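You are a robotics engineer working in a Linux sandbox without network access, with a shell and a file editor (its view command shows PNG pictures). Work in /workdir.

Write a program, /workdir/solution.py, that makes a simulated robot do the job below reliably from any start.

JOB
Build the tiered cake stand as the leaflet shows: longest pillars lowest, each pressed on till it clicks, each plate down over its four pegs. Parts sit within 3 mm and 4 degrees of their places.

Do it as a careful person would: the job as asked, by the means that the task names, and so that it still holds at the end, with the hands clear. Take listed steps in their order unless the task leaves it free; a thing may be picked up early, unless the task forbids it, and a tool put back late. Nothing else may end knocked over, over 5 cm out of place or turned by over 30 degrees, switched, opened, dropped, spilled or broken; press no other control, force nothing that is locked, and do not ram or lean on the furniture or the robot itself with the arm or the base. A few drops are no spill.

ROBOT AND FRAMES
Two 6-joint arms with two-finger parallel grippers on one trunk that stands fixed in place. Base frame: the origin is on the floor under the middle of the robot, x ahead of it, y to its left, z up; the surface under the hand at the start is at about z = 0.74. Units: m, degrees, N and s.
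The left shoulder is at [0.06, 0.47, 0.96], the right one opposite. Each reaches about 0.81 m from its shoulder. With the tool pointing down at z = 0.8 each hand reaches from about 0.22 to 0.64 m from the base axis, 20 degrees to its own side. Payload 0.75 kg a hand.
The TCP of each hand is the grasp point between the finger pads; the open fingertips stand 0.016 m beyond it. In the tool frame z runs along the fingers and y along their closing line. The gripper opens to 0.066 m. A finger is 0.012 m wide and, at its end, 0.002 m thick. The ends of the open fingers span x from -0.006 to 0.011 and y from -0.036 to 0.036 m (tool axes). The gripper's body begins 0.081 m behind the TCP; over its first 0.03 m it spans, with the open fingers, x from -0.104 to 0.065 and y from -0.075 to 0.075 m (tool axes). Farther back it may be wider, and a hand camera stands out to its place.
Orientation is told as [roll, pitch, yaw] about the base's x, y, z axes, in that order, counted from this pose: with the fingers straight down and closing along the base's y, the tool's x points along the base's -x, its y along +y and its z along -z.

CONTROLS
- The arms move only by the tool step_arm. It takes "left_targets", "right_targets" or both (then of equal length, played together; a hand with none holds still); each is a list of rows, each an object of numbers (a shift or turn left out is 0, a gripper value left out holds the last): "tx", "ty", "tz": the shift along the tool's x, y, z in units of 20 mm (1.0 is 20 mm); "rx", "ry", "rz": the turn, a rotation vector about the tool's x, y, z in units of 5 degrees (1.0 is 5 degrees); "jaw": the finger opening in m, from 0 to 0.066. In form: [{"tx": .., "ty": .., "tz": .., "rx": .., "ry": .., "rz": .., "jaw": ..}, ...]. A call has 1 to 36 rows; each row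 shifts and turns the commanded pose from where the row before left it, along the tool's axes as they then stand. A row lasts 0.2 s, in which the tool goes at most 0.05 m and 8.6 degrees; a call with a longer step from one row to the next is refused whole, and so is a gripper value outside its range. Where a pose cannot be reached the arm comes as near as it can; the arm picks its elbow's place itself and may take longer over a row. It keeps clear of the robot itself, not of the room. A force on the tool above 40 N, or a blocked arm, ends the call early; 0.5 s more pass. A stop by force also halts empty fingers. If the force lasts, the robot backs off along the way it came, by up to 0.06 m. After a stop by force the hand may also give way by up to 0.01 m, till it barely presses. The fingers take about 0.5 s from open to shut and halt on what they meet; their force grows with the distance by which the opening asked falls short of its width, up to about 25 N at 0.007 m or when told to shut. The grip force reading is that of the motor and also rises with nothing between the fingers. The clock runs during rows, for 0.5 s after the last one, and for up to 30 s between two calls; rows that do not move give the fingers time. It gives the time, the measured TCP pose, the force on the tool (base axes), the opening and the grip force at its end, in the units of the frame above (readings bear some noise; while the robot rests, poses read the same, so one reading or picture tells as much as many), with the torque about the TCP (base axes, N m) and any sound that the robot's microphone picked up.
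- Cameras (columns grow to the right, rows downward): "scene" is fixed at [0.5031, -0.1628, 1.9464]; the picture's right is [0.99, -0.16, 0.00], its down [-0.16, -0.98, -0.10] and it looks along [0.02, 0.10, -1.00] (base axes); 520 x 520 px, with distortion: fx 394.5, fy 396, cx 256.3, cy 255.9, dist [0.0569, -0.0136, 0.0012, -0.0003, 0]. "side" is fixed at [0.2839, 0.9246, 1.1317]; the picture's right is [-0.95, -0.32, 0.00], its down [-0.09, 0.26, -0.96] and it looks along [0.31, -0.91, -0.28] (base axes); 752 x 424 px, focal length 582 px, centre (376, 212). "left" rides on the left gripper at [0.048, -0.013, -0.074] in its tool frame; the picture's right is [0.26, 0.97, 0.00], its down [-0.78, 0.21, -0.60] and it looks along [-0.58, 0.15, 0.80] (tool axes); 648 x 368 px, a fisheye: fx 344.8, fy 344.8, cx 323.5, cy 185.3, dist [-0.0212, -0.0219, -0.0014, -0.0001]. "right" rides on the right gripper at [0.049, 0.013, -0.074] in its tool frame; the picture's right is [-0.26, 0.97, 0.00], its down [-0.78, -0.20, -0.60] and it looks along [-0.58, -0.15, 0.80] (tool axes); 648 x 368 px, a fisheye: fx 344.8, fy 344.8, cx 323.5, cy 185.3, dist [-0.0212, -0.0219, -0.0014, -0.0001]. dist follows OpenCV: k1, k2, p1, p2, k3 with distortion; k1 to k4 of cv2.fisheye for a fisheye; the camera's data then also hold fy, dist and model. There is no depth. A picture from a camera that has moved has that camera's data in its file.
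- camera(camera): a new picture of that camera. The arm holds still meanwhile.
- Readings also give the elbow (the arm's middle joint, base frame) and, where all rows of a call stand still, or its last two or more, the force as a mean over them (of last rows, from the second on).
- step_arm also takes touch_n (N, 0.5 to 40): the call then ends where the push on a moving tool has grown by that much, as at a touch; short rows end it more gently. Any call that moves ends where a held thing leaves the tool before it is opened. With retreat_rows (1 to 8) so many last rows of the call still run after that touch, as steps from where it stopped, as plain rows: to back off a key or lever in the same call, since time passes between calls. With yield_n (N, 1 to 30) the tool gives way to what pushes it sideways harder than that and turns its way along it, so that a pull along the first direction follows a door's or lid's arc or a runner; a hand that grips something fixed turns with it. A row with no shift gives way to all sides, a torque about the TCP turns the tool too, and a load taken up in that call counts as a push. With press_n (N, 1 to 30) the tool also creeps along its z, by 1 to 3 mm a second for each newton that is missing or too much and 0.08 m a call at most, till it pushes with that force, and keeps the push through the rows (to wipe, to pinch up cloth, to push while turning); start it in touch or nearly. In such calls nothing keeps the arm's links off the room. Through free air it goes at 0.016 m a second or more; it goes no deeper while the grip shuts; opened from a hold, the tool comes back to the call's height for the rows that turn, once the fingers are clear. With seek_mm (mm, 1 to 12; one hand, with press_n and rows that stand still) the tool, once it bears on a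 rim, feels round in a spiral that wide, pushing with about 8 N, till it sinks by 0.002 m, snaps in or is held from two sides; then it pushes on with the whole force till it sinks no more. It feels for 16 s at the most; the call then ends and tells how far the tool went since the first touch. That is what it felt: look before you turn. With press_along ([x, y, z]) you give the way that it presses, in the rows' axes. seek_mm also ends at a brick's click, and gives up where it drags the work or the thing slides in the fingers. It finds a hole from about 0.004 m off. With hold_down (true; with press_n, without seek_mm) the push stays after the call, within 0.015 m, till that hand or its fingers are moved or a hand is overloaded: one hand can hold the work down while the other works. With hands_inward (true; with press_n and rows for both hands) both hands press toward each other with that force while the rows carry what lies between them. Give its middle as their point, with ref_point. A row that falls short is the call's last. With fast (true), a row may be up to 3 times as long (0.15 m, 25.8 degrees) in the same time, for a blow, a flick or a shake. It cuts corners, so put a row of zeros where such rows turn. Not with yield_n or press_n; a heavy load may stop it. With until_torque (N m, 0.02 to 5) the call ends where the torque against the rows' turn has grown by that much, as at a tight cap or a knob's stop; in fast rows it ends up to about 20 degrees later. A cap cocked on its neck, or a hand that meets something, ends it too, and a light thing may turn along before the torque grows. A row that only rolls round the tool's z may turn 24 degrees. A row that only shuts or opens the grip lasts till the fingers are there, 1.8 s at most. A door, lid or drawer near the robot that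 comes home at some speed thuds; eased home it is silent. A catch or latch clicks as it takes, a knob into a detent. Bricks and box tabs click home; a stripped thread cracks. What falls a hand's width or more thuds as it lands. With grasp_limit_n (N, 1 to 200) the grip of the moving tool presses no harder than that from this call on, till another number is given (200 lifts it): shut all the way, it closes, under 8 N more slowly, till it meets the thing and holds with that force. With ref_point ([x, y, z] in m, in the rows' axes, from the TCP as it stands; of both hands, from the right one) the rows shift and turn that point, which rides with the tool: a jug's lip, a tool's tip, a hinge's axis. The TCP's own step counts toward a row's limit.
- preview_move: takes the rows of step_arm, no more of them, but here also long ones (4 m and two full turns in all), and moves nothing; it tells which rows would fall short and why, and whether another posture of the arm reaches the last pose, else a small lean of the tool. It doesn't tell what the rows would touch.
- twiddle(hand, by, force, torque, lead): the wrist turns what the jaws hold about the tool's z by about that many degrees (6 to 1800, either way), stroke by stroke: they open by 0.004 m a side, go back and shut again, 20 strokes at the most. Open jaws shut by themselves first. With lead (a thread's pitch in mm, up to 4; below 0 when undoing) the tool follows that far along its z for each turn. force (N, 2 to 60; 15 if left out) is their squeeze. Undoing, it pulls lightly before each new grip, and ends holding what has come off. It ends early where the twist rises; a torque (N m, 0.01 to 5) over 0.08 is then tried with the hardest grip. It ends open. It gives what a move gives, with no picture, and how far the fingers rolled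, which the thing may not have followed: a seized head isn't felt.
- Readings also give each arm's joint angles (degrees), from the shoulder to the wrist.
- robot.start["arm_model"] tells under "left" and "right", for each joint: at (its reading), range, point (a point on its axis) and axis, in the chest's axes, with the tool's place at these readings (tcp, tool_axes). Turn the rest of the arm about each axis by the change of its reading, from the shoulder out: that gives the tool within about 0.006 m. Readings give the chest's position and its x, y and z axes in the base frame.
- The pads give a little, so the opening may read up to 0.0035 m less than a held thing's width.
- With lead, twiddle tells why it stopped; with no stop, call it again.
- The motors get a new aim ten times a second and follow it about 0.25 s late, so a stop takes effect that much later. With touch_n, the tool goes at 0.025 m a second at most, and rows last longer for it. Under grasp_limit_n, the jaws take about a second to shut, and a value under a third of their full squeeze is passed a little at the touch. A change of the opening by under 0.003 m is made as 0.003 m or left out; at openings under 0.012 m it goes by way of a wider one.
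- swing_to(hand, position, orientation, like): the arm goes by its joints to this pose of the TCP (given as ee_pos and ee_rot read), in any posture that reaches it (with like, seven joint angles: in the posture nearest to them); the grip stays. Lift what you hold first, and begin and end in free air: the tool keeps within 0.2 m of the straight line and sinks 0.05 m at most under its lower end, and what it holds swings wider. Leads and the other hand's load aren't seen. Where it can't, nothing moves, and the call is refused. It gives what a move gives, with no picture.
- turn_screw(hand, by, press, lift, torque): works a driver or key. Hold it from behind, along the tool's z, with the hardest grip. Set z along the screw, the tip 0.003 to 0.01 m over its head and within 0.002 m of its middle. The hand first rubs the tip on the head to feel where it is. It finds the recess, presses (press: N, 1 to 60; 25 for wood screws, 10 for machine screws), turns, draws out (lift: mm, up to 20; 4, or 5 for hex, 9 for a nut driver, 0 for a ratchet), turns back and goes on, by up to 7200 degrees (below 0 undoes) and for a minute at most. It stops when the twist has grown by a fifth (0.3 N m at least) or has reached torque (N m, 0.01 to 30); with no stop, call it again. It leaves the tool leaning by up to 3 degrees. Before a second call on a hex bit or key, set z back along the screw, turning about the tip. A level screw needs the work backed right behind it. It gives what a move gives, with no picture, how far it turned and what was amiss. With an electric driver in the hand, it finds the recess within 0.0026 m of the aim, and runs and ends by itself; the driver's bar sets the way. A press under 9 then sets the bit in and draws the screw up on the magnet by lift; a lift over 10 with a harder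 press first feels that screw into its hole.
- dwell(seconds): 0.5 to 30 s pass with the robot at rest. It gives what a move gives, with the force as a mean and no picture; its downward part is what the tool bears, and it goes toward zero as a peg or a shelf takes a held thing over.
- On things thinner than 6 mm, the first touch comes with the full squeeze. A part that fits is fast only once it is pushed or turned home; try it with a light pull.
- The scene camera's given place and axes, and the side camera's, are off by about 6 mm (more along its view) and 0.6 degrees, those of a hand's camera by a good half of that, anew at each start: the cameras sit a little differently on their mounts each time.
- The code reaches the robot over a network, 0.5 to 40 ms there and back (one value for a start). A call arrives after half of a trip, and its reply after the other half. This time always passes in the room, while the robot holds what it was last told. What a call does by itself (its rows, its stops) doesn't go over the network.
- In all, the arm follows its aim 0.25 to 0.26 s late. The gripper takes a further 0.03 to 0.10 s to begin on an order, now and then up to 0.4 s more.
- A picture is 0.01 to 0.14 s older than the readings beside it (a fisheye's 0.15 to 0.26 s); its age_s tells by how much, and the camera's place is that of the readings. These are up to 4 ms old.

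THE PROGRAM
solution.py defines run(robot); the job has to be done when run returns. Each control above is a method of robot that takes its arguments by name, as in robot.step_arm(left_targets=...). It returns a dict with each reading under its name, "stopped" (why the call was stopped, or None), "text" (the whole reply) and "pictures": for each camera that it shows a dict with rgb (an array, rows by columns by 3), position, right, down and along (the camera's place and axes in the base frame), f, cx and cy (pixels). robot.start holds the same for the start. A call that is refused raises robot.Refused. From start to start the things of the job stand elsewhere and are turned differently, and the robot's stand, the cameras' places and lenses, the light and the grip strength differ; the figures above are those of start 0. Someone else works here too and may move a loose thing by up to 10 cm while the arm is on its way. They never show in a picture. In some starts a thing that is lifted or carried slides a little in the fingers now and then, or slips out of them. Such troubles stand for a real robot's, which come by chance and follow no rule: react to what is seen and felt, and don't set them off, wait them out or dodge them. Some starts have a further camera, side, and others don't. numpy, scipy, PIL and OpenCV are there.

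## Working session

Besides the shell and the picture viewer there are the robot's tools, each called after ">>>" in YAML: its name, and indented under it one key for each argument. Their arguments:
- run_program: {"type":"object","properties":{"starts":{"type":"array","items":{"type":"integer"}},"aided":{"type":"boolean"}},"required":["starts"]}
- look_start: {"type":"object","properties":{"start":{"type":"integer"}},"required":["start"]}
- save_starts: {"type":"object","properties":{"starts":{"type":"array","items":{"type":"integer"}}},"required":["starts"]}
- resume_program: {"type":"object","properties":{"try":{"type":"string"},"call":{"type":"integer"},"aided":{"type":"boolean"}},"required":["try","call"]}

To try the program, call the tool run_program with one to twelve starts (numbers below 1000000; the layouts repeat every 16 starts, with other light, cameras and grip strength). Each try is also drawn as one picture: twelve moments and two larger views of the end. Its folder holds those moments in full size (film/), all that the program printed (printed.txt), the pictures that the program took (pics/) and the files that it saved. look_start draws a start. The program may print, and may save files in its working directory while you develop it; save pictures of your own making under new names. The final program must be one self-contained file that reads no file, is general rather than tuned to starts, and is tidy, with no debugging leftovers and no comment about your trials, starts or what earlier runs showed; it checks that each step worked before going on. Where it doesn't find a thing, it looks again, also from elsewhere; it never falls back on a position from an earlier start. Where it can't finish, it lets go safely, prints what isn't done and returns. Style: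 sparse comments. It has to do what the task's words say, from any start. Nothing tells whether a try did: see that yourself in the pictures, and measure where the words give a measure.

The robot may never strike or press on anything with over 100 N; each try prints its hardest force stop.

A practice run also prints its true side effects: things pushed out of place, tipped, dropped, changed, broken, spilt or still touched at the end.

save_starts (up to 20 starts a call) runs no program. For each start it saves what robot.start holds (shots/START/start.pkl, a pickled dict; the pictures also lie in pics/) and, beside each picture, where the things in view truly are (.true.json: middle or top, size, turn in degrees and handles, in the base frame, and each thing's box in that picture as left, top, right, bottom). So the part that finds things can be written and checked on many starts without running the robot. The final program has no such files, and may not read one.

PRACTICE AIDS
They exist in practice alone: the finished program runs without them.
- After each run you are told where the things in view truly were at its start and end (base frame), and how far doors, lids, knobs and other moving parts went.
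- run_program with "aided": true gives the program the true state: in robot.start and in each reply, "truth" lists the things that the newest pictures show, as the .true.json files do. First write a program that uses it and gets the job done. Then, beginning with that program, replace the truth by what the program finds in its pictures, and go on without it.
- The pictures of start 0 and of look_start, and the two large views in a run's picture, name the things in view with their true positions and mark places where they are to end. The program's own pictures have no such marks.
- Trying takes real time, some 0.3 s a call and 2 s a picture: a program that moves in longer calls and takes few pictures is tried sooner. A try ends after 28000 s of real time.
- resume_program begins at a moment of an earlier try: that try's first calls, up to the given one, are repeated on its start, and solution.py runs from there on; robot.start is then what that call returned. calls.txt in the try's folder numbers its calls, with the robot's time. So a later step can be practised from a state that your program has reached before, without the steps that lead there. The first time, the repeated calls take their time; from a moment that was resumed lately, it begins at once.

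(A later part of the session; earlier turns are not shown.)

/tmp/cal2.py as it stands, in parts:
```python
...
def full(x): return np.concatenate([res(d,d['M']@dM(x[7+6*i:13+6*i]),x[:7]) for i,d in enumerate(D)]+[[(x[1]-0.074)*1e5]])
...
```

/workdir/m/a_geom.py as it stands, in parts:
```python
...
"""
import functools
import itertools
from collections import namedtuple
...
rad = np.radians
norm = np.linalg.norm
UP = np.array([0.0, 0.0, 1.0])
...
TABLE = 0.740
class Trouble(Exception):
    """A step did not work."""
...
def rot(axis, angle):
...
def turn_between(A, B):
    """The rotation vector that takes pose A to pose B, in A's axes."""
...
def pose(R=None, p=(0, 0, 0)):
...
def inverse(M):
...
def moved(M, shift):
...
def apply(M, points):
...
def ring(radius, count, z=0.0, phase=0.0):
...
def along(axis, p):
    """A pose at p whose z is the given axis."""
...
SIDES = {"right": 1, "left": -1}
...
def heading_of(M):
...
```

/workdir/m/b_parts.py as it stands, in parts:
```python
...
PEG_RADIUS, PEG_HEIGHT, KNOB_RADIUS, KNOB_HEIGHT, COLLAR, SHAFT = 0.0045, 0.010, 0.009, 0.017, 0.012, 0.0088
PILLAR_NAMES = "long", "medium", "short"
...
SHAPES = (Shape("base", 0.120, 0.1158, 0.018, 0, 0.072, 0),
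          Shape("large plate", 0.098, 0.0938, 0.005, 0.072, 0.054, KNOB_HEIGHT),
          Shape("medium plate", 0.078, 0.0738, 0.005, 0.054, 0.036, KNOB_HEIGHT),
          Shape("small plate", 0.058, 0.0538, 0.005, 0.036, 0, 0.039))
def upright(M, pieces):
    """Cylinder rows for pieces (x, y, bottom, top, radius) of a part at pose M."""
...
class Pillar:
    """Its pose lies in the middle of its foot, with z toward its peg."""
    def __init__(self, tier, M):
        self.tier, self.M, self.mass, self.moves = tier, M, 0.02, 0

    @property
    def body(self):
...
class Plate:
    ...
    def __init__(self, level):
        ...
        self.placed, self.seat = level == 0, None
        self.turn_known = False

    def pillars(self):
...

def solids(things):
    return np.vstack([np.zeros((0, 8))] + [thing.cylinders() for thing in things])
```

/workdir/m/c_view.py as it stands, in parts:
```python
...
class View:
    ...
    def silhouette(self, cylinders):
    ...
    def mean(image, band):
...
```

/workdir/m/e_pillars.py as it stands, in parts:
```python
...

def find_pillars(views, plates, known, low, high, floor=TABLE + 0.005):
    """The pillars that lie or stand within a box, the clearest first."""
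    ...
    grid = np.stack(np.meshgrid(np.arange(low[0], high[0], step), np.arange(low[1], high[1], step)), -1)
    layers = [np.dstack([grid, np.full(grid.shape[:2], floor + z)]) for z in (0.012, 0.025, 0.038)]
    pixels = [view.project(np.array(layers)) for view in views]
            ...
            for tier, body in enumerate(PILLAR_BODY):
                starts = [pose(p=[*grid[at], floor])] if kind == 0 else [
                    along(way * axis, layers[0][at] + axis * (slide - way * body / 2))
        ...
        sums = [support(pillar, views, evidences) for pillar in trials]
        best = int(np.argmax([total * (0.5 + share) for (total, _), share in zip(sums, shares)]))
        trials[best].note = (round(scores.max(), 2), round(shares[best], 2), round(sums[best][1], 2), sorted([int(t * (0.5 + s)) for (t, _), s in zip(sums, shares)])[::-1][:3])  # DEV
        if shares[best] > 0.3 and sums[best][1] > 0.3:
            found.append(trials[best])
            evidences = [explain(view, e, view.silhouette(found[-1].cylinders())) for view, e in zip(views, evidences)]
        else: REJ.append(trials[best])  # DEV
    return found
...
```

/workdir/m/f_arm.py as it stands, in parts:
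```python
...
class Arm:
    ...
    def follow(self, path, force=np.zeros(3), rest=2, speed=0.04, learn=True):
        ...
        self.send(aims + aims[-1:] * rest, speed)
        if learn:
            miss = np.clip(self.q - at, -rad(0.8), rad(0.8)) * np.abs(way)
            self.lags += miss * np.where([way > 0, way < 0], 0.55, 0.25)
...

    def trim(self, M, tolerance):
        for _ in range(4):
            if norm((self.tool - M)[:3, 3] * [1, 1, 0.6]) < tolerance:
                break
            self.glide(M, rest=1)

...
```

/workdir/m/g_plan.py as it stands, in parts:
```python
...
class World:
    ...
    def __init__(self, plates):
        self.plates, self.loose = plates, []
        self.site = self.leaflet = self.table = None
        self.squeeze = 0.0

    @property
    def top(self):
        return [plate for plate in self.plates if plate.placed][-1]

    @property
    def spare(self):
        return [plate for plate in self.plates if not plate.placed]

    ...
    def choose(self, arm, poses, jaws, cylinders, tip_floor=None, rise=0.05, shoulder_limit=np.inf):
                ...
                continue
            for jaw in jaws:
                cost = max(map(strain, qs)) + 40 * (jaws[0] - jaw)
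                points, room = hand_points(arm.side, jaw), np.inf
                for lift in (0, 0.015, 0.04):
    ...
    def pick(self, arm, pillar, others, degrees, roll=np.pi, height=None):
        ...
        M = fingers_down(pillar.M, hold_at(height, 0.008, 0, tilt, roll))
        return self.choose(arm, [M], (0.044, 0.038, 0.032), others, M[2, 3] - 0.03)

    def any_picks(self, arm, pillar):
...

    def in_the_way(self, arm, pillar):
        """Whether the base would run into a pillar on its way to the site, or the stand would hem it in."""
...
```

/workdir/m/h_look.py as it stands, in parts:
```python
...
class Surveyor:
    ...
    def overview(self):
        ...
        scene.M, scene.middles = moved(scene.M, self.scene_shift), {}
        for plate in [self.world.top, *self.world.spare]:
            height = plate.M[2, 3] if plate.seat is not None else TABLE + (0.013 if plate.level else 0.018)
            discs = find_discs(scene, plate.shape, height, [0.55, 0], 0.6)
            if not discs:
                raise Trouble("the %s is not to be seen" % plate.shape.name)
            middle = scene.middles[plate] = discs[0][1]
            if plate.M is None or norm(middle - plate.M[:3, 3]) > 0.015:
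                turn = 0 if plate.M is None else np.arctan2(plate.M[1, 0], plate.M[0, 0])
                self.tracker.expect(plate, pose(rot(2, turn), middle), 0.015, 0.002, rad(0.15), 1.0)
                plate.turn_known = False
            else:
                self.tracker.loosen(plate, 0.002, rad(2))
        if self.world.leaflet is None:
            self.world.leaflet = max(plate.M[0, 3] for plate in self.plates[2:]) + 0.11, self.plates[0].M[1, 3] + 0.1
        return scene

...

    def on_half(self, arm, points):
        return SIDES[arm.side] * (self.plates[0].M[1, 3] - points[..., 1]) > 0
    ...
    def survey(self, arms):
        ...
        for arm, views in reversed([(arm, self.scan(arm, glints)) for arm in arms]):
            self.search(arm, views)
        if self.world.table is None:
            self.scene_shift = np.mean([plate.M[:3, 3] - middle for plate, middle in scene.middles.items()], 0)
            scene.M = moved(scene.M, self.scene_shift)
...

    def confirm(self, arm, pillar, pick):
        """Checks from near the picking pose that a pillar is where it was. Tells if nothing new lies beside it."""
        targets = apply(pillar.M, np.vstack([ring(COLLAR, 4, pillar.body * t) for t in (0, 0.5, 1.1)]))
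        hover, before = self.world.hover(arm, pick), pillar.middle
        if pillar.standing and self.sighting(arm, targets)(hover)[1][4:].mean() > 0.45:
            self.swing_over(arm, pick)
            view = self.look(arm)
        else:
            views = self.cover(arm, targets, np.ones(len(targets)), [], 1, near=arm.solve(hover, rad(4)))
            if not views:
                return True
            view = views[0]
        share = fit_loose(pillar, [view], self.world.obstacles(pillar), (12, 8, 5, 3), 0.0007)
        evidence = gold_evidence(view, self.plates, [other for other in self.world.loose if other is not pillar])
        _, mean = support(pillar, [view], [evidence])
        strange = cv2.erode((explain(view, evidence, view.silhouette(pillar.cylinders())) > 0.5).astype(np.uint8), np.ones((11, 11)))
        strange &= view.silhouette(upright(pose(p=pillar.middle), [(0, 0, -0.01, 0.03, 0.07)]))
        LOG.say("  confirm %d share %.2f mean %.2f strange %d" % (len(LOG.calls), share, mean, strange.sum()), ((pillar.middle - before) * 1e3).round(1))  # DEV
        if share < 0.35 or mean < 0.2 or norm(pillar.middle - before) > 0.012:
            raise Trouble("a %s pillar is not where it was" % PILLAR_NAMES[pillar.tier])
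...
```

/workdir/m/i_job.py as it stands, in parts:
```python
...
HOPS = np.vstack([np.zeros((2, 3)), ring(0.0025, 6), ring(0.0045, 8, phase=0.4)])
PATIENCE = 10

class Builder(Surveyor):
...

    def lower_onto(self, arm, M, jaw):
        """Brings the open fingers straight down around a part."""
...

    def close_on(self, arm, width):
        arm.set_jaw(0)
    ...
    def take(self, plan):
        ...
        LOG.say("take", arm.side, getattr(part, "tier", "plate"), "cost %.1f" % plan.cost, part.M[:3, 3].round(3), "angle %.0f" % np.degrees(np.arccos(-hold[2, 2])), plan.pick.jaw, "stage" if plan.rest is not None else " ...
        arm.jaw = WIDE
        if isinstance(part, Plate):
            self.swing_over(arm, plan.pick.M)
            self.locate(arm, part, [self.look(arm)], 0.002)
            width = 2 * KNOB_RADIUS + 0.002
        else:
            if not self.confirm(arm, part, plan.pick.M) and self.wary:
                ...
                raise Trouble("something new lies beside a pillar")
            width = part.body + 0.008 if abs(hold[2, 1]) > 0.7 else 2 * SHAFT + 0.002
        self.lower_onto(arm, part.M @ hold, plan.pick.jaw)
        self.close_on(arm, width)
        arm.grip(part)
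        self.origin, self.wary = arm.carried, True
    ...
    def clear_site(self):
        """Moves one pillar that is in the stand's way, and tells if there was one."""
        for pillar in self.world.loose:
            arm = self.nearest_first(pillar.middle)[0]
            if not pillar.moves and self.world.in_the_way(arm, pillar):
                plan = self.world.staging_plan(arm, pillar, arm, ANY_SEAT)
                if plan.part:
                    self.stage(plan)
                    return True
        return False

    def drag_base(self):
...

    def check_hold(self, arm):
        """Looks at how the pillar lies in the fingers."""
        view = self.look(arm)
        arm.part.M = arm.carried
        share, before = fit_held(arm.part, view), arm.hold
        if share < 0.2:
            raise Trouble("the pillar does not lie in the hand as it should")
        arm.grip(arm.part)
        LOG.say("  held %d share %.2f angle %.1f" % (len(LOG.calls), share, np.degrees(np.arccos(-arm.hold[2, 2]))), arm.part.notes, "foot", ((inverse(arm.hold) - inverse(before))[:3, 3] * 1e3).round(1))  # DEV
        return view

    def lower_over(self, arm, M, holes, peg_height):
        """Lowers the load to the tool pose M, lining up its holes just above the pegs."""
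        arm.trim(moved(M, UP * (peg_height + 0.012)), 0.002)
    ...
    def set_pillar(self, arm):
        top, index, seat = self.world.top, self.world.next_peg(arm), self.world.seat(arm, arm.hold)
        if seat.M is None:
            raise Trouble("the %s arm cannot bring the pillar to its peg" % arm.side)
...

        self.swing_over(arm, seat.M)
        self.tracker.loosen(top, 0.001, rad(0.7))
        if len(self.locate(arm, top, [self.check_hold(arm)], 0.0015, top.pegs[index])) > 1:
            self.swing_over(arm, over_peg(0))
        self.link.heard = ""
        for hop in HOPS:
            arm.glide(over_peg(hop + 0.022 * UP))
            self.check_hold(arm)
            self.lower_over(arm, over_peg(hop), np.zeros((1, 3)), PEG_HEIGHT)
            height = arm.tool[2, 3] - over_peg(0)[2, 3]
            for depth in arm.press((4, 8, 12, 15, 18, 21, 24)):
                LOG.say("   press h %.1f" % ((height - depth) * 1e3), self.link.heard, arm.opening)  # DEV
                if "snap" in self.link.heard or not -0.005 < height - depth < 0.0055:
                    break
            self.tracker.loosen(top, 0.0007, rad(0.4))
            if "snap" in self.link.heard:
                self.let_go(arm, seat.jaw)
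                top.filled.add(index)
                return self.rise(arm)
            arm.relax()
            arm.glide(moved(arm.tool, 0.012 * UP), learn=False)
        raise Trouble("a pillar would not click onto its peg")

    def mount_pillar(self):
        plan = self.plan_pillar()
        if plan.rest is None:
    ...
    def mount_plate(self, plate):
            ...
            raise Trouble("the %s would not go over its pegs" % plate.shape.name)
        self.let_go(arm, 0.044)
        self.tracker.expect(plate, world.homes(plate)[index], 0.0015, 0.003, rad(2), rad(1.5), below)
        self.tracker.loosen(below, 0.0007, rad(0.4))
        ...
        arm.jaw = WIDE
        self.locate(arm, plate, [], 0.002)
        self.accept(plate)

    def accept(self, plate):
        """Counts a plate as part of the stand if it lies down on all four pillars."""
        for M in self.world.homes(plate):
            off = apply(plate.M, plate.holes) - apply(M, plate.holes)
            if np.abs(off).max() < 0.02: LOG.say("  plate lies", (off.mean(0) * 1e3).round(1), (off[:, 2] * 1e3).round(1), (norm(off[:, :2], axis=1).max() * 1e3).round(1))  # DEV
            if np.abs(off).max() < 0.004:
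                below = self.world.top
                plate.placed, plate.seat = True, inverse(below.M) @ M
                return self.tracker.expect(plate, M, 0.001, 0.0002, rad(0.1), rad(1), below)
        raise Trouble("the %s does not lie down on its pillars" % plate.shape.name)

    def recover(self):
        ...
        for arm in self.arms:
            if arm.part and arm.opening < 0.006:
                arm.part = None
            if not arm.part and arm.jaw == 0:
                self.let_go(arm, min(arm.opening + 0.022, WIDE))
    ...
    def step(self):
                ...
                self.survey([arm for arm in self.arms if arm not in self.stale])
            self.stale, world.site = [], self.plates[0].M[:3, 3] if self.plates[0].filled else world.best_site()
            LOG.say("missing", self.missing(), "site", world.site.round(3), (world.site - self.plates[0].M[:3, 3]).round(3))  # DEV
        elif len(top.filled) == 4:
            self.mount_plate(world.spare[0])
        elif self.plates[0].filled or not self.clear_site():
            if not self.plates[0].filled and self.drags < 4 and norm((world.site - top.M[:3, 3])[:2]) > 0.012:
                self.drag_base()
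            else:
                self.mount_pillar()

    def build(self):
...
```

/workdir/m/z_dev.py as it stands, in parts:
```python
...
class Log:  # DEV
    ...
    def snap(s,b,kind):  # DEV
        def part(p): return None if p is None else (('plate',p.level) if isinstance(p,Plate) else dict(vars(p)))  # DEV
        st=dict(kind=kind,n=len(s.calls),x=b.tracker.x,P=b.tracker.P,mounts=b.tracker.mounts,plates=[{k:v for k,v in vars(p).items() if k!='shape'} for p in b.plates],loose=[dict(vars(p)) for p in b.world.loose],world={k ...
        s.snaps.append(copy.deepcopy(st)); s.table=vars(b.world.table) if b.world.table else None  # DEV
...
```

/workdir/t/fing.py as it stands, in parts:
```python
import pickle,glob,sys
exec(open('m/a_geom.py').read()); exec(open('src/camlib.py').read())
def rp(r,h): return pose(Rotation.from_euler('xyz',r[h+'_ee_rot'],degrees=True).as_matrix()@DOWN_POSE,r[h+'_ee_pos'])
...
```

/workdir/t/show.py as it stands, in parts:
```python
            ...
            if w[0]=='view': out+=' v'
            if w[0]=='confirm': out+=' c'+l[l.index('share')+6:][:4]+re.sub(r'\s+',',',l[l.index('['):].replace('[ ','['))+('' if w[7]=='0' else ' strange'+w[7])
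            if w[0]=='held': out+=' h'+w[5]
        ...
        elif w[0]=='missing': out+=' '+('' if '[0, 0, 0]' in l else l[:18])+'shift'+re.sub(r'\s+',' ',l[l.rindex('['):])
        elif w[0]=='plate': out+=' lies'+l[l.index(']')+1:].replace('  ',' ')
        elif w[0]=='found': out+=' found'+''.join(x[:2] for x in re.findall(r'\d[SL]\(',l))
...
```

```bash
cd /workdir && cp -r m m_020 && python3 - <<'E'
exec(open('t/sub.py').read())
sub('a_geom.py',('import functools\n','import contextlib\nimport functools\n'))
sub('b_parts.py',('''        self.tier, self.M, self.mass, self.moves = tier, M, 0.02, 0
''','''        self.tier, self.M, self.mass, self.moves = tier, M, 0.02, 0
        self.rivals = []
'''),
('''        self.turn_known = False
''','''        self.turn_known = self.fell = False
'''),
('''def solids(things):''','''def floor_at(plates, points):
    """The height of whatever a pillar at each of these points would lie on."""
    heights = [np.where(norm(points[..., :2] - plate.M[:2, 3], axis=-1) < plate.shape.radius, plate.M[2, 3], 0)
               for plate in plates]
    return np.maximum(np.max(heights, 0), TABLE + 0.005)


def solids(things):'''))
sub('e_pillars.py',('def find_pillars(views, plates, known, low, high, floor=TABLE + 0.005):','def find_pillars(views, plates, known, low, high):'),
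('''    layers = [np.dstack([grid, np.full(grid.shape[:2], floor + z)]) for z in (0.012, 0.025, 0.038)]''',
'''    floor = floor_at(plates, grid)
    layers = [np.dstack([grid, floor + z]) for z in (0.012, 0.025, 0.038)]'''),
('pose(p=[*grid[at], floor])','pose(p=[*grid[at], floor[at]])'),
('''        best = int(np.argmax([total * (0.5 + share) for (total, _), share in zip(sums, shares)]))
''','''        merits = np.array([total * (0.5 + share) for (total, _), share in zip(sums, shares)])
        best = merits.argmax()
'''),
('''            found.append(trials[best])
''','''            found.append(trials[best])
            found[-1].rivals = list(zip(merits / merits[best], trials))
'''))
sub('f_arm.py',('''    @property
    def load(self):''','''    @property
    def bears(self):
        """Whether the hand rests on something, by more than friction can explain."""
        return self.link.readings[self.side + "_contact_force"][2] > 12

    @property
    def load(self):'''),
('''        if learn:
''','''        if learn and not self.bears:
'''),
('''            if norm((self.tool - M)[:3, 3] * [1, 1, 0.6]) < tolerance:
                break
''','''            if self.bears or self.miss(M) < tolerance:
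                break
'''),
('''    def trim(self, M, tolerance):''','''    def miss(self, M):
        return norm((self.tool - M)[:3, 3] * [1, 1, 0.6])

    def trim(self, M, tolerance):'''))
sub('g_plan.py',('''        self.plates, self.loose = plates, []
''','''        self.plates, self.loose, self.failed = plates, [], []
'''),
('''            for jaw in jaws:
                cost = max(map(strain, qs)) + 40 * (jaws[0] - jaw)
''','''            failures = sum(norm((M - other)[:3, 3]) < 0.012 and norm(turn_between(M, other)) < rad(18)
                           for other in self.failed)
            for jaw in jaws:
                cost = max(map(strain, qs)) + 40 * (jaws[0] - jaw) + 1.5 * failures ** 2
'''),
('''        return self.choose(arm, [M], (0.044, 0.038, 0.032), others, M[2, 3] - 0.03)
''','''        jaws = (0.044, 0.038, 0.032) if pillar.middle[2] > TRAY + COLLAR - 0.002 else (0.032,)
        return self.choose(arm, [M], jaws, others, M[2, 3] - 0.03)
'''),
('''    def in_the_way(self''','''    def astray(self, pillar):
        """Whether a pillar lies on a plate."""
        return pillar.middle[2] > floor_at(self.plates, pillar.middle) > TABLE + 0.006

    def in_the_way(self'''))
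sub('h_look.py',('''        for plate in [self.world.top, *self.world.spare]:
            height = plate.M[2, 3] if plate.seat is not None else TABLE + (0.013 if plate.level else 0.018)
            discs = find_discs(scene, plate.shape, height, [0.55, 0], 0.6)
            if not discs:
                raise Trouble("the %s is not to be seen" % plate.shape.name)
            middle = scene.middles[plate] = discs[0][1]
            if plate.M is None or norm(middle - plate.M[:3, 3]) > 0.015:
                turn = 0 if plate.M is None else np.arctan2(plate.M[1, 0], plate.M[0, 0])
                self.tracker.expect(plate, pose(rot(2, turn), middle), 0.015, 0.002, rad(0.15), 1.0)
                plate.turn_known = False
''','''        for plate in [self.world.top, *self.world.spare]:
            height = plate.M[2, 3] if plate.seat is not None else TABLE + (0.013 if plate.level else 0.018)
            discs = find_discs(scene, plate.shape, height, [0.55, 0], 0.6)
            if plate.fell and not plate.placed:
                home = self.world.homes(plate)[0][:3, 3]
                discs += find_discs(scene, plate.shape, home[2], home, 0.07)
            if not discs:
                raise Trouble("the %s is not to be seen" % plate.shape.name)
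            middle = scene.middles[plate] = max(discs, key=lambda disc: disc[0])[1]
            if plate.M is None or norm(middle - plate.M[:3, 3]) > 0.015:
                turn = 0 if plate.M is None else np.arctan2(plate.M[1, 0], plate.M[0, 0])
                doubts = (0.008, rad(5)) if plate.fell else (0.002, rad(0.15))
                self.tracker.expect(plate, pose(rot(2, turn), middle), 0.015, *doubts, 1.0)
                plate.turn_known = False
'''),
('''    def on_half(self''','''    def sort_out(self):
        """Gives the least certain pillars another length as long as one length is there too often."""
        loose = self.world.loose
        while True:
            missing = self.missing()
            swaps = [(merit, index, rival) for index, pillar in enumerate(loose) for merit, rival in pillar.rivals
                     if missing[pillar.tier] < 0 < missing[rival.tier] and merit > 0.85]
            if not swaps:
                return
            _, index, loose[index] = max(swaps, key=lambda swap: swap[0])

    def on_half(self'''),
('''            self.search(arm, views)
        if self.world.table''','''            self.search(arm, views)
        self.sort_out()
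        if self.world.table'''))
s=open('m/h_look.py').read(); a=s.index('    def confirm(')
s=s[:a]+'''    def confirm(self, arm, pillar, pick):
        """Checks from near the picking pose that a pillar is where it was. Tells if nothing new lies beside it."""
        targets = apply(pillar.M, np.vstack([ring(COLLAR, 4, pillar.body * t) for t in (0, 0.5, 1.1)]))
        hover, before, views = self.world.hover(arm, pick), Pillar(pillar.tier, pillar.M), []
        for first in (True, False):
            if first and pillar.standing and self.sighting(arm, targets)(hover)[1][4:].mean() > 0.45:
                self.swing_over(arm, pick)
                views.append(self.look(arm))
            elif not self.cover(arm, targets, np.ones(len(targets)), views, 1, near=arm.solve(hover, rad(4))):
                return True
            view, pillar.M = views[-1], before.M
            share = fit_loose(pillar, [view], self.world.obstacles(pillar), (12, 8, 5, 3), 0.0007)
            LOG.say("  confirm %d share %.2f" % (len(LOG.calls), share), ((pillar.middle - before.middle) * 1e3).round(1))  # DEV
            if share > (0.45 if first else 0.35) and norm(pillar.middle - before.middle) < 0.012:
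                strange = (gold_evidence(view, self.plates, self.world.loose) > 0.5).astype(np.uint8)
                beside = view.silhouette(upright(pose(p=pillar.middle), [(0, 0, -0.01, 0.03, 0.07)]))
                return (cv2.erode(strange, np.ones((11, 11))) & beside).sum() < 60
        raise Trouble("a %s pillar is not where it was" % PILLAR_NAMES[pillar.tier])
'''
open('m/h_look.py','w').write(s)
s=open('m/i_job.py').read()
a=s.index('    def lower_onto('); b=s.index('    def close_on(')
s=s[:a]+'''    def lower_onto(self, arm, M, jaw, lying=False):
        """Brings the open fingers straight down around a part. Beside a lying pillar they may meet a tray's rim."""
        arm.jaw = jaw
        self.swing_over(arm, M)
        for height in (0.06, 0.025, 0):
            goal = moved(M, UP * height)
            if arm.tool[2, 3] > goal[2, 3] + 0.008 or not height:
                arm.glide(goal)
            else:
                goal[2, 3] = arm.tool[2, 3]
            LOG.miss(arm, goal)  # DEV
            arm.trim(goal, 0.002 if height else 0.0014)
            LOG.miss(arm, goal)  # DEV
            if lying and not height and arm.bears:
                LOG.say("rim")  # DEV
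                arm.jaw = min(jaw, 0.025)
                arm.glide(moved(arm.tool, 0.004 * UP), learn=False)
                arm.glide(goal, 0.003, learn=False)
                LOG.miss(arm, goal)  # DEV
                goal[2, 3] += 0.005
            if arm.miss(goal) > 0.0045:
                raise Trouble("something is in the way of the %s hand" % arm.side)

'''+s[b:]
open('m/i_job.py','w').write(s)
sub('i_job.py',('PATIENCE = 10','PATIENCE = 24'),
('''        arm.jaw = WIDE
        if isinstance(part, Plate):
            self.swing_over(arm, plan.pick.M)
            self.locate(arm, part, [self.look(arm)], 0.002)
            width = 2 * KNOB_RADIUS + 0.002
''','''        arm.jaw, lying = WIDE, False
        self.world.failed.append(plan.pick.M)
        if isinstance(part, Plate):
            self.swing_over(arm, plan.pick.M)
            self.locate(arm, part, [self.look(arm)], 0.002)
            width = 2 * KNOB_RADIUS + 0.002
'''),
('''            width = part.body + 0.008 if abs(hold[2, 1]) > 0.7 else 2 * SHAFT + 0.002
        self.lower_onto(arm, part.M @ hold, plan.pick.jaw)
        self.close_on(arm, width)
''','''            by_ends = abs(hold[2, 1]) > 0.7
            width, lying = part.body + 0.008 if by_ends else 2 * SHAFT + 0.002, not (by_ends or part.standing)
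        self.lower_onto(arm, part.M @ hold, plan.pick.jaw, lying)
        self.close_on(arm, width)
        self.world.failed.pop()
'''),
('''        """Moves one pillar that is in the stand's way, and tells if there was one."""
        for pillar in self.world.loose:
            arm = self.nearest_first(pillar.middle)[0]
            if not pillar.moves and self.world.in_the_way(arm, pillar):
                plan = self.world.staging_plan(arm, pillar, arm, ANY_SEAT)
                if plan.part:
                    self.stage(plan)
                    return True
        return False
''','''        """Moves one pillar that lies on a plate or in the stand's way, and tells if there was one."""
        world = self.world
        for pillar in world.loose:
            for rank, arm in enumerate(self.nearest_first(pillar.middle)):
                if world.astray(pillar) or not (rank or pillar.moves or world.begun) and world.in_the_way(arm, pillar):
                    plan = world.staging_plan(arm, pillar, arm, ANY_SEAT)
                    if plan.part:
                        self.stage(plan)
                        return True
        return False
'''),
('''    def check_hold(self, arm):
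        """Looks at how the pillar lies in the fingers."""
        view = self.look(arm)
        arm.part.M = arm.carried
        share, before = fit_held(arm.part, view), arm.hold
        if share < 0.2:
            raise Trouble("the pillar does not lie in the hand as it should")
        arm.grip(arm.part)
''','''    def check_hold(self, arm, planned):
        """Looks at how the pillar lies in the fingers."""
        view = self.look(arm)
        arm.part.M = arm.carried
        before = arm.hold  # DEV
        share = fit_held(arm.part, view)
        if share > 0.22:
            arm.grip(arm.part)
'''),
('''.round(1))  # DEV
        return view
''','''.round(1))  # DEV
        if share <= 0.22 or norm(turn_between(planned, arm.hold)) > rad(11):
            raise Trouble("the pillar does not lie in the hand as it should")
        return view
'''),
('''        self.swing_over(arm, seat.M)
        self.tracker.loosen(top, 0.001, rad(0.7))
        if len(self.locate(arm, top, [self.check_hold(arm)], 0.0015, top.pegs[index])) > 1:
            self.swing_over(arm, over_peg(0))
        self.link.heard = ""
        for hop in HOPS:
            arm.glide(over_peg(hop + 0.022 * UP))
            self.check_hold(arm)
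            self.lower_over(arm, over_peg(hop), np.zeros((1, 3)), PEG_HEIGHT)
            height = arm.tool[2, 3] - over_peg(0)[2, 3]
            for depth in arm.press((4, 8, 12, 15, 18, 21, 24)):
                LOG.say("   press h %.1f" % ((height - depth) * 1e3), self.link.heard, arm.opening)  # DEV
                if "snap" in self.link.heard or not -0.005 < height - depth < 0.0055:
                    break
            self.tracker.loosen(top, 0.0007, rad(0.4))
            if "snap" in self.link.heard:
                self.let_go(arm, seat.jaw)
                top.filled.add(index)
                return self.rise(arm)
            arm.relax()
''','''        self.swing_over(arm, seat.M)
        self.tracker.loosen(top, 0.001, rad(0.7))
        if len(self.locate(arm, top, [self.check_hold(arm, planned)], 0.0015, top.pegs[index])) > 1:
            self.swing_over(arm, over_peg(0))
        self.link.heard, in_air = "", 0
        for hop in HOPS:
            arm.glide(over_peg(hop + 0.022 * UP))
            self.check_hold(arm, planned)
            with contextlib.suppress(Trouble):
                self.lower_over(arm, over_peg(hop), np.zeros((1, 3)), PEG_HEIGHT)
                height = arm.tool[2, 3] - over_peg(0)[2, 3]
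                for depth in arm.press((6, 10, 13, 16, 19, 22, 24)):
                    LOG.say("   press h %.1f" % ((height - depth) * 1e3), self.link.heard, arm.opening)  # DEV
                    if "snap" in self.link.heard or not -0.005 < height - depth < 0.0055:
                        break
                in_air += not arm.bears and height - depth < 0
            self.tracker.loosen(top, 0.0007, rad(0.4))
            if "snap" in self.link.heard:
                top.filled.add(index)
                self.let_go(arm, seat.jaw)
                return self.rise(arm)
            if in_air > 1 or arm.empty:
                break
            arm.relax()
'''),
('''        top, index, seat = self.world.top, self.world.next_peg(arm), self.world.seat(arm, arm.hold)
''','''        top, index, planned = self.world.top, self.world.next_peg(arm), arm.hold
        seat = self.world.seat(arm, planned)
'''),
('''        self.locate(arm, plate, [], 0.002)
        self.accept(plate)

    def accept(self, plate):
        """Counts a plate as part of the stand if it lies down on all four pillars."""
''','''        views, targets = self.locate(arm, plate, [], 0.002), self.outline_of(plate)
        for tolerance in (0.0025, 0.003):
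            if self.accept(plate, tolerance):
                return
            self.cover(arm, targets, np.ones(len(targets)), views, 1)
        if not self.accept(plate):
            raise Trouble("the %s does not lie down on its pillars" % plate.shape.name)

    def accept(self, plate, tolerance=0.004):
        """Counts a plate as part of the stand if it lies down on all four pillars, and tells if it does."""
'''),
('''            if np.abs(off).max() < 0.004:
                below = self.world.top
                plate.placed, plate.seat = True, inverse(below.M) @ M
                return self.tracker.expect(plate, M, 0.001, 0.0002, rad(0.1), rad(1), below)
        raise Trouble("the %s does not lie down on its pillars" % plate.shape.name)
''','''            if np.abs(off).max() < tolerance:
                below = self.world.top
                plate.placed, plate.fell, plate.seat = True, False, inverse(below.M) @ M
                self.tracker.expect(plate, M, 0.001, 0.0002, rad(0.1), rad(1), below)
                break
        return plate.placed
'''),
('''        self.let_go(arm, 0.044)
        self.tracker.expect(plate, world.homes''','''        self.let_go(arm, 0.044).fell = True
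        self.tracker.expect(plate, world.homes'''),
('''            if arm.part and arm.opening < 0.006:
                arm.part = None
''','''            if arm.part and arm.empty:
                if isinstance(arm.part, Plate):
                    arm.part.fell = True
                    self.tracker.expect(arm.part, arm.carried, 0.02, 0.02, rad(5), 1.0)
                arm.part = None
'''),
('''            self.stale, world.site = [], self.plates[0].M[:3, 3] if self.plates[0].filled else world.best_site()
''','''            self.stale, world.site = [], self.plates[0].M[:3, 3] if world.begun else world.best_site()
'''),
('''        elif len(top.filled) == 4:
            self.mount_plate(world.spare[0])
        elif self.plates[0].filled or not self.clear_site():
            if not self.plates[0].filled and self.drags < 4 and norm((world.site - top.M[:3, 3])[:2]) > 0.012:
                self.drag_base()
            else:
                self.mount_pillar()
''','''        elif self.clear_site():
            return
        elif not world.begun and self.drags < 4 and norm((world.site - top.M[:3, 3])[:2]) > 0.012:
            self.drag_base()
        elif len(top.filled) < 4:
            self.mount_pillar()
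        elif not self.accept(world.spare[0]):
            self.mount_plate(world.spare[0])
'''))
sub('f_arm.py',('''    @property
    def bears(self):''','''    @property
    def empty(self):
        return self.opening < 0.006

    @property
    def bears(self):'''))
sub('g_plan.py',('''    @property
    def spare(self):''','''    @property
    def begun(self):
        return bool(self.plates[0].filled)

    @property
    def spare(self):'''))
s=open('t/show.py').read().replace("""+('' if w[7]=='0' else ' strange'+w[7])""","").replace("elif w[0]=='plate'","elif w[0]=='TROUBLE': out+=' '+l[:110]\n        elif w[0]=='plate'"); open('t/show.py','w').write(s)
E
grep -n "fell" m/*.py | cut -c1-150; python3 t/build.py "troubles=6"
```

```text
m/b_parts.py:58:        self.turn_known = self.fell = False
m/h_look.py:128:            if plate.fell and not plate.placed:
m/h_look.py:136:                doubts = (0.008, rad(5)) if plate.fell else (0.002, rad(0.15))
m/i_job.py:290:        self.let_go(arm, 0.044).fell = True
m/i_job.py:310:                plate.placed, plate.fell, plate.seat = True, False, inverse(below.M) @ M
m/i_job.py:320:                    arm.part.fell = True
2177 lines
```

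```bash
cd /workdir && sed -i 's/\.fell\b/.unsettled/g' m/*.py && python3 - <<'E'
exec(open('t/sub.py').read())
sub('h_look.py',('''            _, index, loose[index] = max(swaps, key=lambda swap: swap[0])
''','''            _, index, rival = max(swaps, key=lambda swap: swap[0])
            loose[index] = rival
'''))
s=open('m/z_dev.py').read().replace("else dict(vars(p)))","else dict(vars(p),rivals=[]))").replace("loose=[dict(vars(p)) for","loose=[dict(vars(p),rivals=[]) for"); open('m/z_dev.py','w').write(s)
E
cat t/plan2.py; python3 t/build.py "troubles=6"
```

```text
exec(open('/workdir/t/plan.py').read().split('for s in map')[0])
for s in (29,24):
    K,W,arms=setup(s); a=arms[1]; K.plates[1].M=W.homes(K.plates[1])[0]; K.plates[1].placed=True; K.plates[0].filled=K.plates[1].filled=set(range(4))
    W.loose=[p for p in W.loose if p.tier==2]; pl=K.plates[2]; print(pl.M[:3,3],norm((pl.M[:3,3]-shoulder('left'))[:2]),np.degrees(K.joint_error('left',PARKED)))
    others=np.vstack([W.around(pl),pl.cylinders()[1:-1]])
    for d in (35,40,45,50):
      for r in (np.pi,0):
        o=[]
        for hd in np.arange(-90,90,5):
            hold=pinch(rad(hd),rad(d),r); M=pl.M@hold; q=a.solve(M)
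            if q is not None: o.append('%d:q1=%.0f r=%.0f h=%.1f'%(hd,np.degrees(q[1]),1e3*W.room(M,hand_points('left',0.044),others,tip_floor=TABLE),min(W.home_cost(a,q,h@hold) for h in W.homes(pl))))
        print(d,'B' if r else 'A',' | '.join(o))
2178 lines
```

```bash
cd /workdir && cat t/plan.py
```

```text
exec(open('/workdir/t/common.py').read())
class FakeArm(Arm):
    def __init__(s,K,side): s.tracker=K; s.side=side; s.part=None
SH={0:(-.03,.035),2:(-.075,-.025),4:(-.01,0),6:(-.05,.01),7:(-.06,-.025),8:(0,.03),10:(-.065,.05),11:(-.04,-.02),12:(-.02,0),13:(-.08,.045),14:(-.015,-.01)}
def setup(s):
    K,scene,views,tr=cached(s); P=pickle.load(open('t/cache/p%d.pkl'%s,'rb')); W=World(K.plates)
    W.loose=[Pillar(*a) for h in P for a in P[h]]; W.back=K.plates[2].M[0,3]+0.11
    K.plates[0].M[:2,3]+=SH.get(s%16,(0,0))
    return K,W,[FakeArm(K,h) for h in SIDES]
for s in map(int,sys.argv[1:]):
    K,W,arms=setup(s); t0=time.time(); out=[]
    x0=min(p.middle[0] for p in W.loose)
    spots=[(0,np.array([x,y,TRAY])) for x in np.arange(x0+0.03,W.back-0.08,0.03) for y in np.arange(-0.62,0.42,0.03)]
    for lv in range(3):
        pl=K.plates[lv]; n=0
        while len(pl.filled)<4:
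            ps=[p for p in W.loose if p.tier==lv]
            if not ps: pl.filled=set(range(4)); out.append('none'); break
            a=arms[lv//2]; sc=W.seat_costs(a)
            P=W.direct_plan(a,ps,sc)
            if P.part is None:
                P=cheapest([W.staging_plan(a,p,spots,sc) for p in ps],NO_PLAN); n+=1
                if P.part is None or n>5:
                    out.append('[FAIL seat %.1f]'%min(sc.values())); W.loose.remove(ps[0]); pl.filled.add(W.next_peg(a)); continue
                h=inverse(P.part.M)@P.pick.M
                out.append('(%s%s/%.1f)'%('S' if P.part.standing else 'L','E' if abs(h[2,1])>.7 else '%.0f'%np.degrees(np.arccos(-h[2,2])),P.cost)); P.part.M=P.rest; continue
            p,c=P.part,P.pick; th=np.degrees(np.arccos(-c.M[:3,2]@p.M[:3,2])); out.append('%s%.0f/%.1f'%('S' if p.standing else 'L',th,P.cost))
            W.loose.remove(p); pl.filled.add(W.next_peg(a))
        nx=K.plates[lv+1]; P=cheapest([W.plate_plan(a,nx) for a in arms],NO_PLAN)
        out.append('P%.0f/%.1f |'%(np.degrees(np.arccos(-P.pick.M[2,2])),P.cost) if P.part is not None else '[XP] |')
        nx.M=W.homes(nx)[0]; nx.placed=True
    print(s%16,'%.0fs'%(time.time()-t0),' '.join(out),flush=True)
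```

```bash
cd /workdir && cat > t/dry.py <<'E'
exec(open('/workdir/t/common.py').read())
class FakeArm(Arm):
    def __init__(s,K,side): s.tracker=K; s.side=side; s.part=None
class Dry(Builder):
    def __init__(s,n):
        K,scene,views,tr=cached(n); P=pickle.load(open('/workdir/t/cache/p%d.pkl'%n,'rb')); s.tracker=K; s.plates=K.plates; W=s.world=World(K.plates)
        W.loose=[Pillar(*a) for h in P for a in P[h]]; s.arms=[FakeArm(K,h) for h in SIDES]; s.stale=[]; s.drags=0; s.out=[]
        mids={p:find_discs(scene,p.shape,TABLE+(0.013 if p.level else 0.018),[0.55,0],0.6)[0][1] for p in K.plates}
        scene.M=moved(scene.M,np.mean([p.M[:3,3]-m for p,m in mids.items()],0)); W.table=Table(scene,K.plates)
        W.leaflet=max(p.M[0,3] for p in K.plates[2:])+0.11,K.plates[0].M[1,3]+0.1; W.site=W.best_site()
    def tag(s,P):
        h=inverse(P.part.M)@P.pick.M
        return '%s%d%s%s/%.1f%s'%(P.arm.side[0],P.part.tier,'S' if P.part.standing else 'L','E' if abs(h[2,1])>.7 else '%.0f'%np.degrees(np.arccos(-h[2,2])),P.cost,'sq' if s.world.squeeze else '')
    def stage(s,P): s.out.append('(%s)'%s.tag(P)); P.part.moves+=1; P.part.M=P.rest
    def take(s,P): s.out.append(s.tag(P)); s.world.loose.remove(P.part)
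    def set_pillar(s,arm): s.world.top.filled.add(s.world.next_peg(arm))
    def drag_base(s):
        b=s.plates[0]; sh=(s.world.site-b.M[:3,3])*[1,1,0]; sh/=np.ceil(norm(sh)/0.055); s.drags+=1
        P=cheapest([s.world.drag_plan(a,sh) for a in s.arms],NO_PLAN); s.out.append('drag%.0f/%.1f'%(1e3*norm(sh),P.cost))
        if P.part: b.M=moved(b.M,sh)
    def accept(s,p): return False
    def mount_plate(s,p):
        W=s.world
        for W.squeeze in (0,0.002,0.004):
            P=cheapest([W.plate_plan(a,p) for a in s.arms],NO_PLAN)
            if P.part: break
        s.out.append('%sP%.0f/%.1f%s |'%(P.arm.side[0],np.degrees(np.arccos(-P.pick.M[2,2])),P.cost,'sq' if W.squeeze else '') if P.part else '[XP] |'); p.M=W.homes(p)[0]; p.placed=True
if __name__=='__main__':
  for n in map(int,sys.argv[1:]):
    d=Dry(n); t0=time.time(); worst=0
    try:
        for _ in range(40):
            if d.world.spare: t1=time.time(); d.step(); worst=max(worst,time.time()-t1)
    except Trouble as t: d.out.append('TROUBLE %s'%t)
    print(n%16,'%.0fs(%.0f)'%(time.time()-t0,worst),' '.join(d.out),flush=True)
E
export OMP_NUM_THREADS=1; (python3 t/dry.py 16 17 18 19 20 21 22 23 > /tmp/d1 2>&1 &  python3 t/dry.py 24 25 26 27 28 29 30 31 > /tmp/d2 2>&1; wait); cat /tmp/d1 /tmp/d2
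```

```text
0 15s(3) (l2L90/1.2) drag46/0.8 r0S50/0.3 r0S50/0.1 (r0L90/2.5) r0L50/0.2 (r0L105/2.8) r0L55/0.6 rP20/0.4 | r1S50/0.1 r1S50/0.1 r1L50/1.3 r1L50/0.8 lP40/1.9 | l2L50/0.4 l2L50/1.1 l2L60/1.2 TROUBLE no short pillar can be brought to its peg
1 16s(3) r0S50/0.2 r0L50/0.2 r0L50/0.3 (r0L60/2.7) r0L50/0.1 rP20/0.4 | r1S50/0.1 r1S50/0.1 (r1L60/1.5) r1L50/0.1 (r1L60/1.7) r1L50/0.2 lP35/1.0 | l2L50/0.3 l2S45/1.5 l2L70/1.2 l2L60/1.6 lP35/0.9 |
2 3s(1) (r2L75/4.2) drag40/1.4 drag40/1.1 r0S50/0.6 r0L50/2.0 (r0L105/2.6) r0L50/0.4 TROUBLE no long pillar is to be found
3 15s(2) r0S50/0.5 r0S50/0.2 r0S50/0.1 r0L50/0.3 rP25/0.6 | r1S50/0.2 r1L60/1.1 (r1L75/1.5) r1L50/0.2 (r1L120/1.7) r1L50/0.1 lP20/0.4 | l2L50/0.3 l2L60/1.2 l2S45/0.7 (l2L75/1.6) l2L50/0.2 lP20/0.4 |
4 15s(3) r0S50/0.9 r0L50/0.2 r0L55/0.7 r0L60/2.5 rP25/0.6 | r1S50/0.2 r1L55/0.8 r1L50/0.9 (r1L120/1.5) r1L50/0.1 lP25/0.6 | l2L50/0.4 l2L50/0.4 l2S45/0.9 (l2L60/1.6) l2L50/0.3 lP25/0.6 |
5 10s(1) (l2LE/3.5) r0S50/0.2 r0S50/0.1 r0L50/0.2 r0L50/0.1 rP20/0.4 | r1S50/0.1 r1L50/0.3 r1L50/0.4 r1L50/0.6 lP30/0.7 | l2L50/0.6 l2S45/1.0 l2L55/1.8 l2L55/1.3 lP30/0.7 |
6 15s(4) drag45/1.5 r0S50/0.7 r0L50/0.2 r0S50/0.3 (r0L105/2.7) r0L50/0.2 rP25/0.6 | r1S50/0.1 r1S50/0.1 r1S50/0.1 r1L50/0.2 lP40/1.7 | l2S45/1.4 l2L70/2.0 (l2L90/2.4) l2L55/0.9 (l2L90/2.1) l2L50/0.3 lP45/1.0 |
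7 12s(2) drag30/1.0 drag30/0.9 r0S50/0.7 r0S50/0.2 r0L50/0.4 (r0L120/2.6) r0L50/0.2 rP25/0.6 | r1S50/0.2 r1L50/0.4 r1L50/0.4 r1L50/0.5 lP40/1.4 | l2S45/0.7 l2L50/0.9 l2L60/0.9 l2S45/0.7 lP35/0.8 |
8 10s(2) drag20/1.6 r0S50/0.2 r0S50/0.1 r0L50/0.2 r0L50/0.5 rP20/0.4 | r1S50/0.2 r1L50/0.2 r1L50/0.1 r1L50/0.2 lP40/1.6 | l2L50/0.4 l2S45/1.7 l2S45/1.0 (l2L105/3.1) l2L50/0.3 lP45/1.1 |
9 1s(1) r0S50/0.3 r0S50/0.1 r0S50/0.1 TROUBLE no long pillar is to be found
10 13s(3) drag47/1.6 r0S50/0.7 r0S50/0.2 r0L55/1.4 (r0L105/2.1) r0L50/0.2 rP25/0.7 | r1S50/0.2 r1L50/0.2 r1L50/0.7 r1L65/0.9 lP50/2.3 | (l2L90/3.2) l2L60/1.3 l2S45/2.2 (l2L105/4.0) l2L50/1.3 TROUBLE no short pillar can be brought to its peg
11 14s(3) drag42/0.8 r0S50/0.6 r0S50/0.1 r0L55/2.7 (r0L105/2.2) r0L50/0.2 rP25/0.6 | r1S50/0.2 r1S50/0.1 r1L50/0.1 r1L50/0.2 lP25/0.7 | l2L50/0.3 l2S45/1.4 l2S45/0.8 l2S45/0.8 lP30/0.7 |
12 8s(1) drag21/0.6 r0S50/0.6 r0S50/0.1 r0L50/0.2 r0L50/0.2 rP25/0.6 | r1S50/0.2 r1L50/0.2 r1L50/0.7 (r1L60/1.6) r1L50/0.2 lP40/1.5 | l2L55/1.0 l2L65/1.6 l2L50/1.0 l2L65/1.4 lP40/0.9 |
13 11s(2) (l2LE/7.8) drag37/1.7 drag37/1.5 r0S50/0.7 r0S50/0.1 r0L50/0.3 (r0L75/2.3) r0L50/0.3 rP30/0.7 | r1S50/0.2 r1L60/0.8 r1L55/1.3 (r1L120/1.6) r1L50/0.2 lP50/2.7 | l2L60/1.5 l2S50/3.5 l2S50/3.2 (l2L90/2.2) l2L50/0.3 lP50/1.9 |
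14 12s(2) drag21/0.6 r0S50/0.6 r0S50/0.2 r0L50/0.7 (r0L75/2.7) r0L50/0.2 rP25/0.6 | r1S50/0.2 r1S50/0.1 r1S50/0.1 (r1L60/1.5) r1L50/0.1 lP20/0.4 | l2L50/0.4 l2L50/0.3 l2L50/0.3 l2L70/1.2 lP20/0.4 |
15 16s(2) r0S50/0.3 r0S50/0.1 r0L50/0.2 (r0L60/2.8) r0L50/0.1 rP20/0.4 | r1S50/0.1 r1S50/0.1 r1L50/0.2 (r1L60/1.6) r1L50/0.1 lP40/1.6 | l2L50/0.4 l2L55/1.5 l2S45/1.5 l2S45/0.8 lP45/1.0 |
```

```bash
cd /workdir && cat > t/dry2.py <<'E'
exec(open('/workdir/t/dry.py').read().split("if __name__")[0])
for n in map(int,sys.argv[1:]):
    d=Dry(n); W=d.world; base=d.plates[0].M[:3,3].copy(); print('site',W.site,'base',base)
    for p in W.loose:
        if p.tier==2:
            a=d.arms[1]; axis=apply(p.M, np.outer([0, 0.5, 1], UP * p.body)); gap = min(norm((axis - base - t * (W.site - base))[:, :2], axis=1).min() for t in (0.5, 1)) - SHAPES[0].radius
            print(p.middle,p.M[:3,2],'gap %.3f'%gap,'later %.1f'%W.direct_plan(a,p,W.outlook(2),ANY_SEAT).cost,'free %.1f'%W.direct_plan(a,p,solids([]),ANY_SEAT).cost,W.in_the_way(a,p),'any',sorted(round(c.cost,1) for c in W.any_picks(a,p))[:3], 'r',sorted(round(c.cost,1) for c in W.any_picks(d.arms[0],p))[:3],'stage %.1f'%W.staging_plan(a,p,a,ANY_SEAT).cost)
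    try:
        for _ in range(40):
            if d.world.spare: d.step()
    except Trouble as t:
        for p in W.loose: print('left',p.middle,p.M[:3,2],[sorted(round(c.cost,1) for c in W.any_picks(a,p))[:3] for a in d.arms])
E
python3 t/dry2.py 16 26
```

```text
site [ 0.517 -0.046  0.759] base [ 0.552 -0.076  0.759]
[0.563 0.097 0.758] [-0.156 -0.966 -0.208] gap 0.008 later inf free inf True any [inf, inf, inf] r [inf, inf, inf] stage inf
[0.461 0.187 0.762] [-0.024  0.999 -0.022] gap 0.097 later 0.1 free 0.1 False any [np.float64(0.1), np.float64(0.1), np.float64(0.1)] r [inf, inf, inf] stage 0.5
[0.346 0.204 0.753] [-0.094 -0.995 -0.024] gap 0.166 later 0.1 free 0.1 False any [np.float64(0.1), np.float64(0.1), np.float64(0.1)] r [inf, inf, inf] stage 1.3
[0.395 0.073 0.754] [-0.661  0.75  -0.019] gap 0.028 later inf free inf True any [np.float64(0.1), np.float64(0.1), np.float64(0.2)] r [np.float64(3.1), inf, inf] stage 1.2
left [0.563 0.097 0.758] [-0.156 -0.966 -0.208] [[inf, inf, inf], [inf, inf, inf]]
site [ 0.559 -0.053  0.759] base [ 0.604 -0.068  0.759]
[0.585 0.212 0.773] [-0.001 -0.     1.   ] gap 0.146 later 0.3 free 0.3 False any [np.float64(0.3), np.float64(0.3), np.float64(0.4)] r [inf, inf, inf] stage 2.0
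[0.518 0.171 0.761] [ 0.945 -0.326 -0.028] gap 0.098 later inf free inf False any [np.float64(0.1), np.float64(0.1), np.float64(0.1)] r [inf, inf, inf] stage 1.2
[0.641 0.114 0.759] [ 0.466 -0.85  -0.244] gap 0.051 later inf free inf False any [inf, inf, inf] r [inf, inf, inf] stage inf
[0.624 0.357 0.761] [ 0.892 -0.451 -0.031] gap 0.289 later inf free inf False any [np.float64(0.1), np.float64(0.2), np.float64(0.2)] r [inf, inf, inf] stage 2.0
left [0.641 0.114 0.759] [ 0.466 -0.85  -0.244] [[inf, inf, inf], [inf, inf, inf]]
```

```bash
cd /workdir && cat > t/dry3.py <<'E'
exec(open('/workdir/t/dry.py').read().split("if __name__")[0])
for n,at in ((16,[0.563,0.097,0.758]),(26,[0.641,0.114,0.759])):
    d=Dry(n); W=d.world; a=d.arms[1]; p=min(W.loose,key=lambda p:norm(p.middle-at))
    for when in (0,1):
        print(n,'when',when)
        for lean in (-20,-10,0,10,20):
            o=''
            for roll in (0,np.pi):
              for deg in range(45,140,15):
                hold=hold_at(0.022,0.008,0,rad(deg),roll); M=along(p.M[:3,2],p.M[:3,3])@pose(rot(2,-np.pi/2-heading_of(hold)+rad(lean)))@hold
                q=a.solve(M); q2=a.solve(moved(M,0.05*UP))
                o+='  --  ' if q is None else ' up-- ' if q2 is None else '%5.0f '%(1e3*W.room(M,hand_points('left',0.032),W.obstacles(p),tip_floor=0.7))
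              o+='|'
            print('%4d'%lean,o)
        try:
            for _ in range(40):
                if d.world.spare: d.step()
        except Trouble as t: pass
E
python3 t/dry3.py
```

```text
16 when 0
 -20   --    --    --    --    --    --    --  |  --    --    --    --    --    --    --  |
 -10   --    --    --    --    --    --    --  |  --    --    --    --    --    --    --  |
   0   --    --    --    --    --    --    --  |  --    --    --    --    --    --    --  |
  10   --    --    --    --    --     23    16 |  --    --    --    --     29    25    19 |
  20   --    --    --    --     21    17    11 |  --    --    --     18    22    19    13 |
16 when 1
 -20   --    --    --    --    --    --    --  |  --    --    --    --    --    --    --  |
 -10   --    --    --    --    --    --    --  |  --    --    --    --    --    --    --  |
   0   --    --    --    --    --    --    --  |  --    --    --    --    --    --    --  |
  10   --    --    --    --    --     -4    16 |  --    --    --    --     -1    20    19 |
  20   --    --    --    --    -10    -4    11 |  --    --    --     -8    -1    19    13 |
26 when 0
 -20   --    --    --    --    --    --    --  |  --    --    --    --    --    --    --  |
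 -10   --    --    --    --    --    --    --  |  --    --    --    --    --    --    --  |
   0   --    --    --    --    --    --    --  |  --    --    --    --    --    --    --  |
  10   --    --    --    --    --    --      4 |  --    --    --    --    --    --      4 |
  20   --    --    --    --    --    --      4 |  --    --    --    --    --    --      4 |
26 when 1
 -20   --    --    --    --    --    --    --  |  --    --    --    --    --    --    --  |
 -10   --    --    --    --    --    --    --  |  --    --    --    --    --    --    --  |
   0   --    --    --    --    --    --    --  |  --    --    --    --    --    --    --  |
  10   --    --    --    --    --    --     18 |  --    --    --    --    --    --     21 |
  20   --    --    --    --    --    --     13 |  --    --    --    --    --    --     15 |
```

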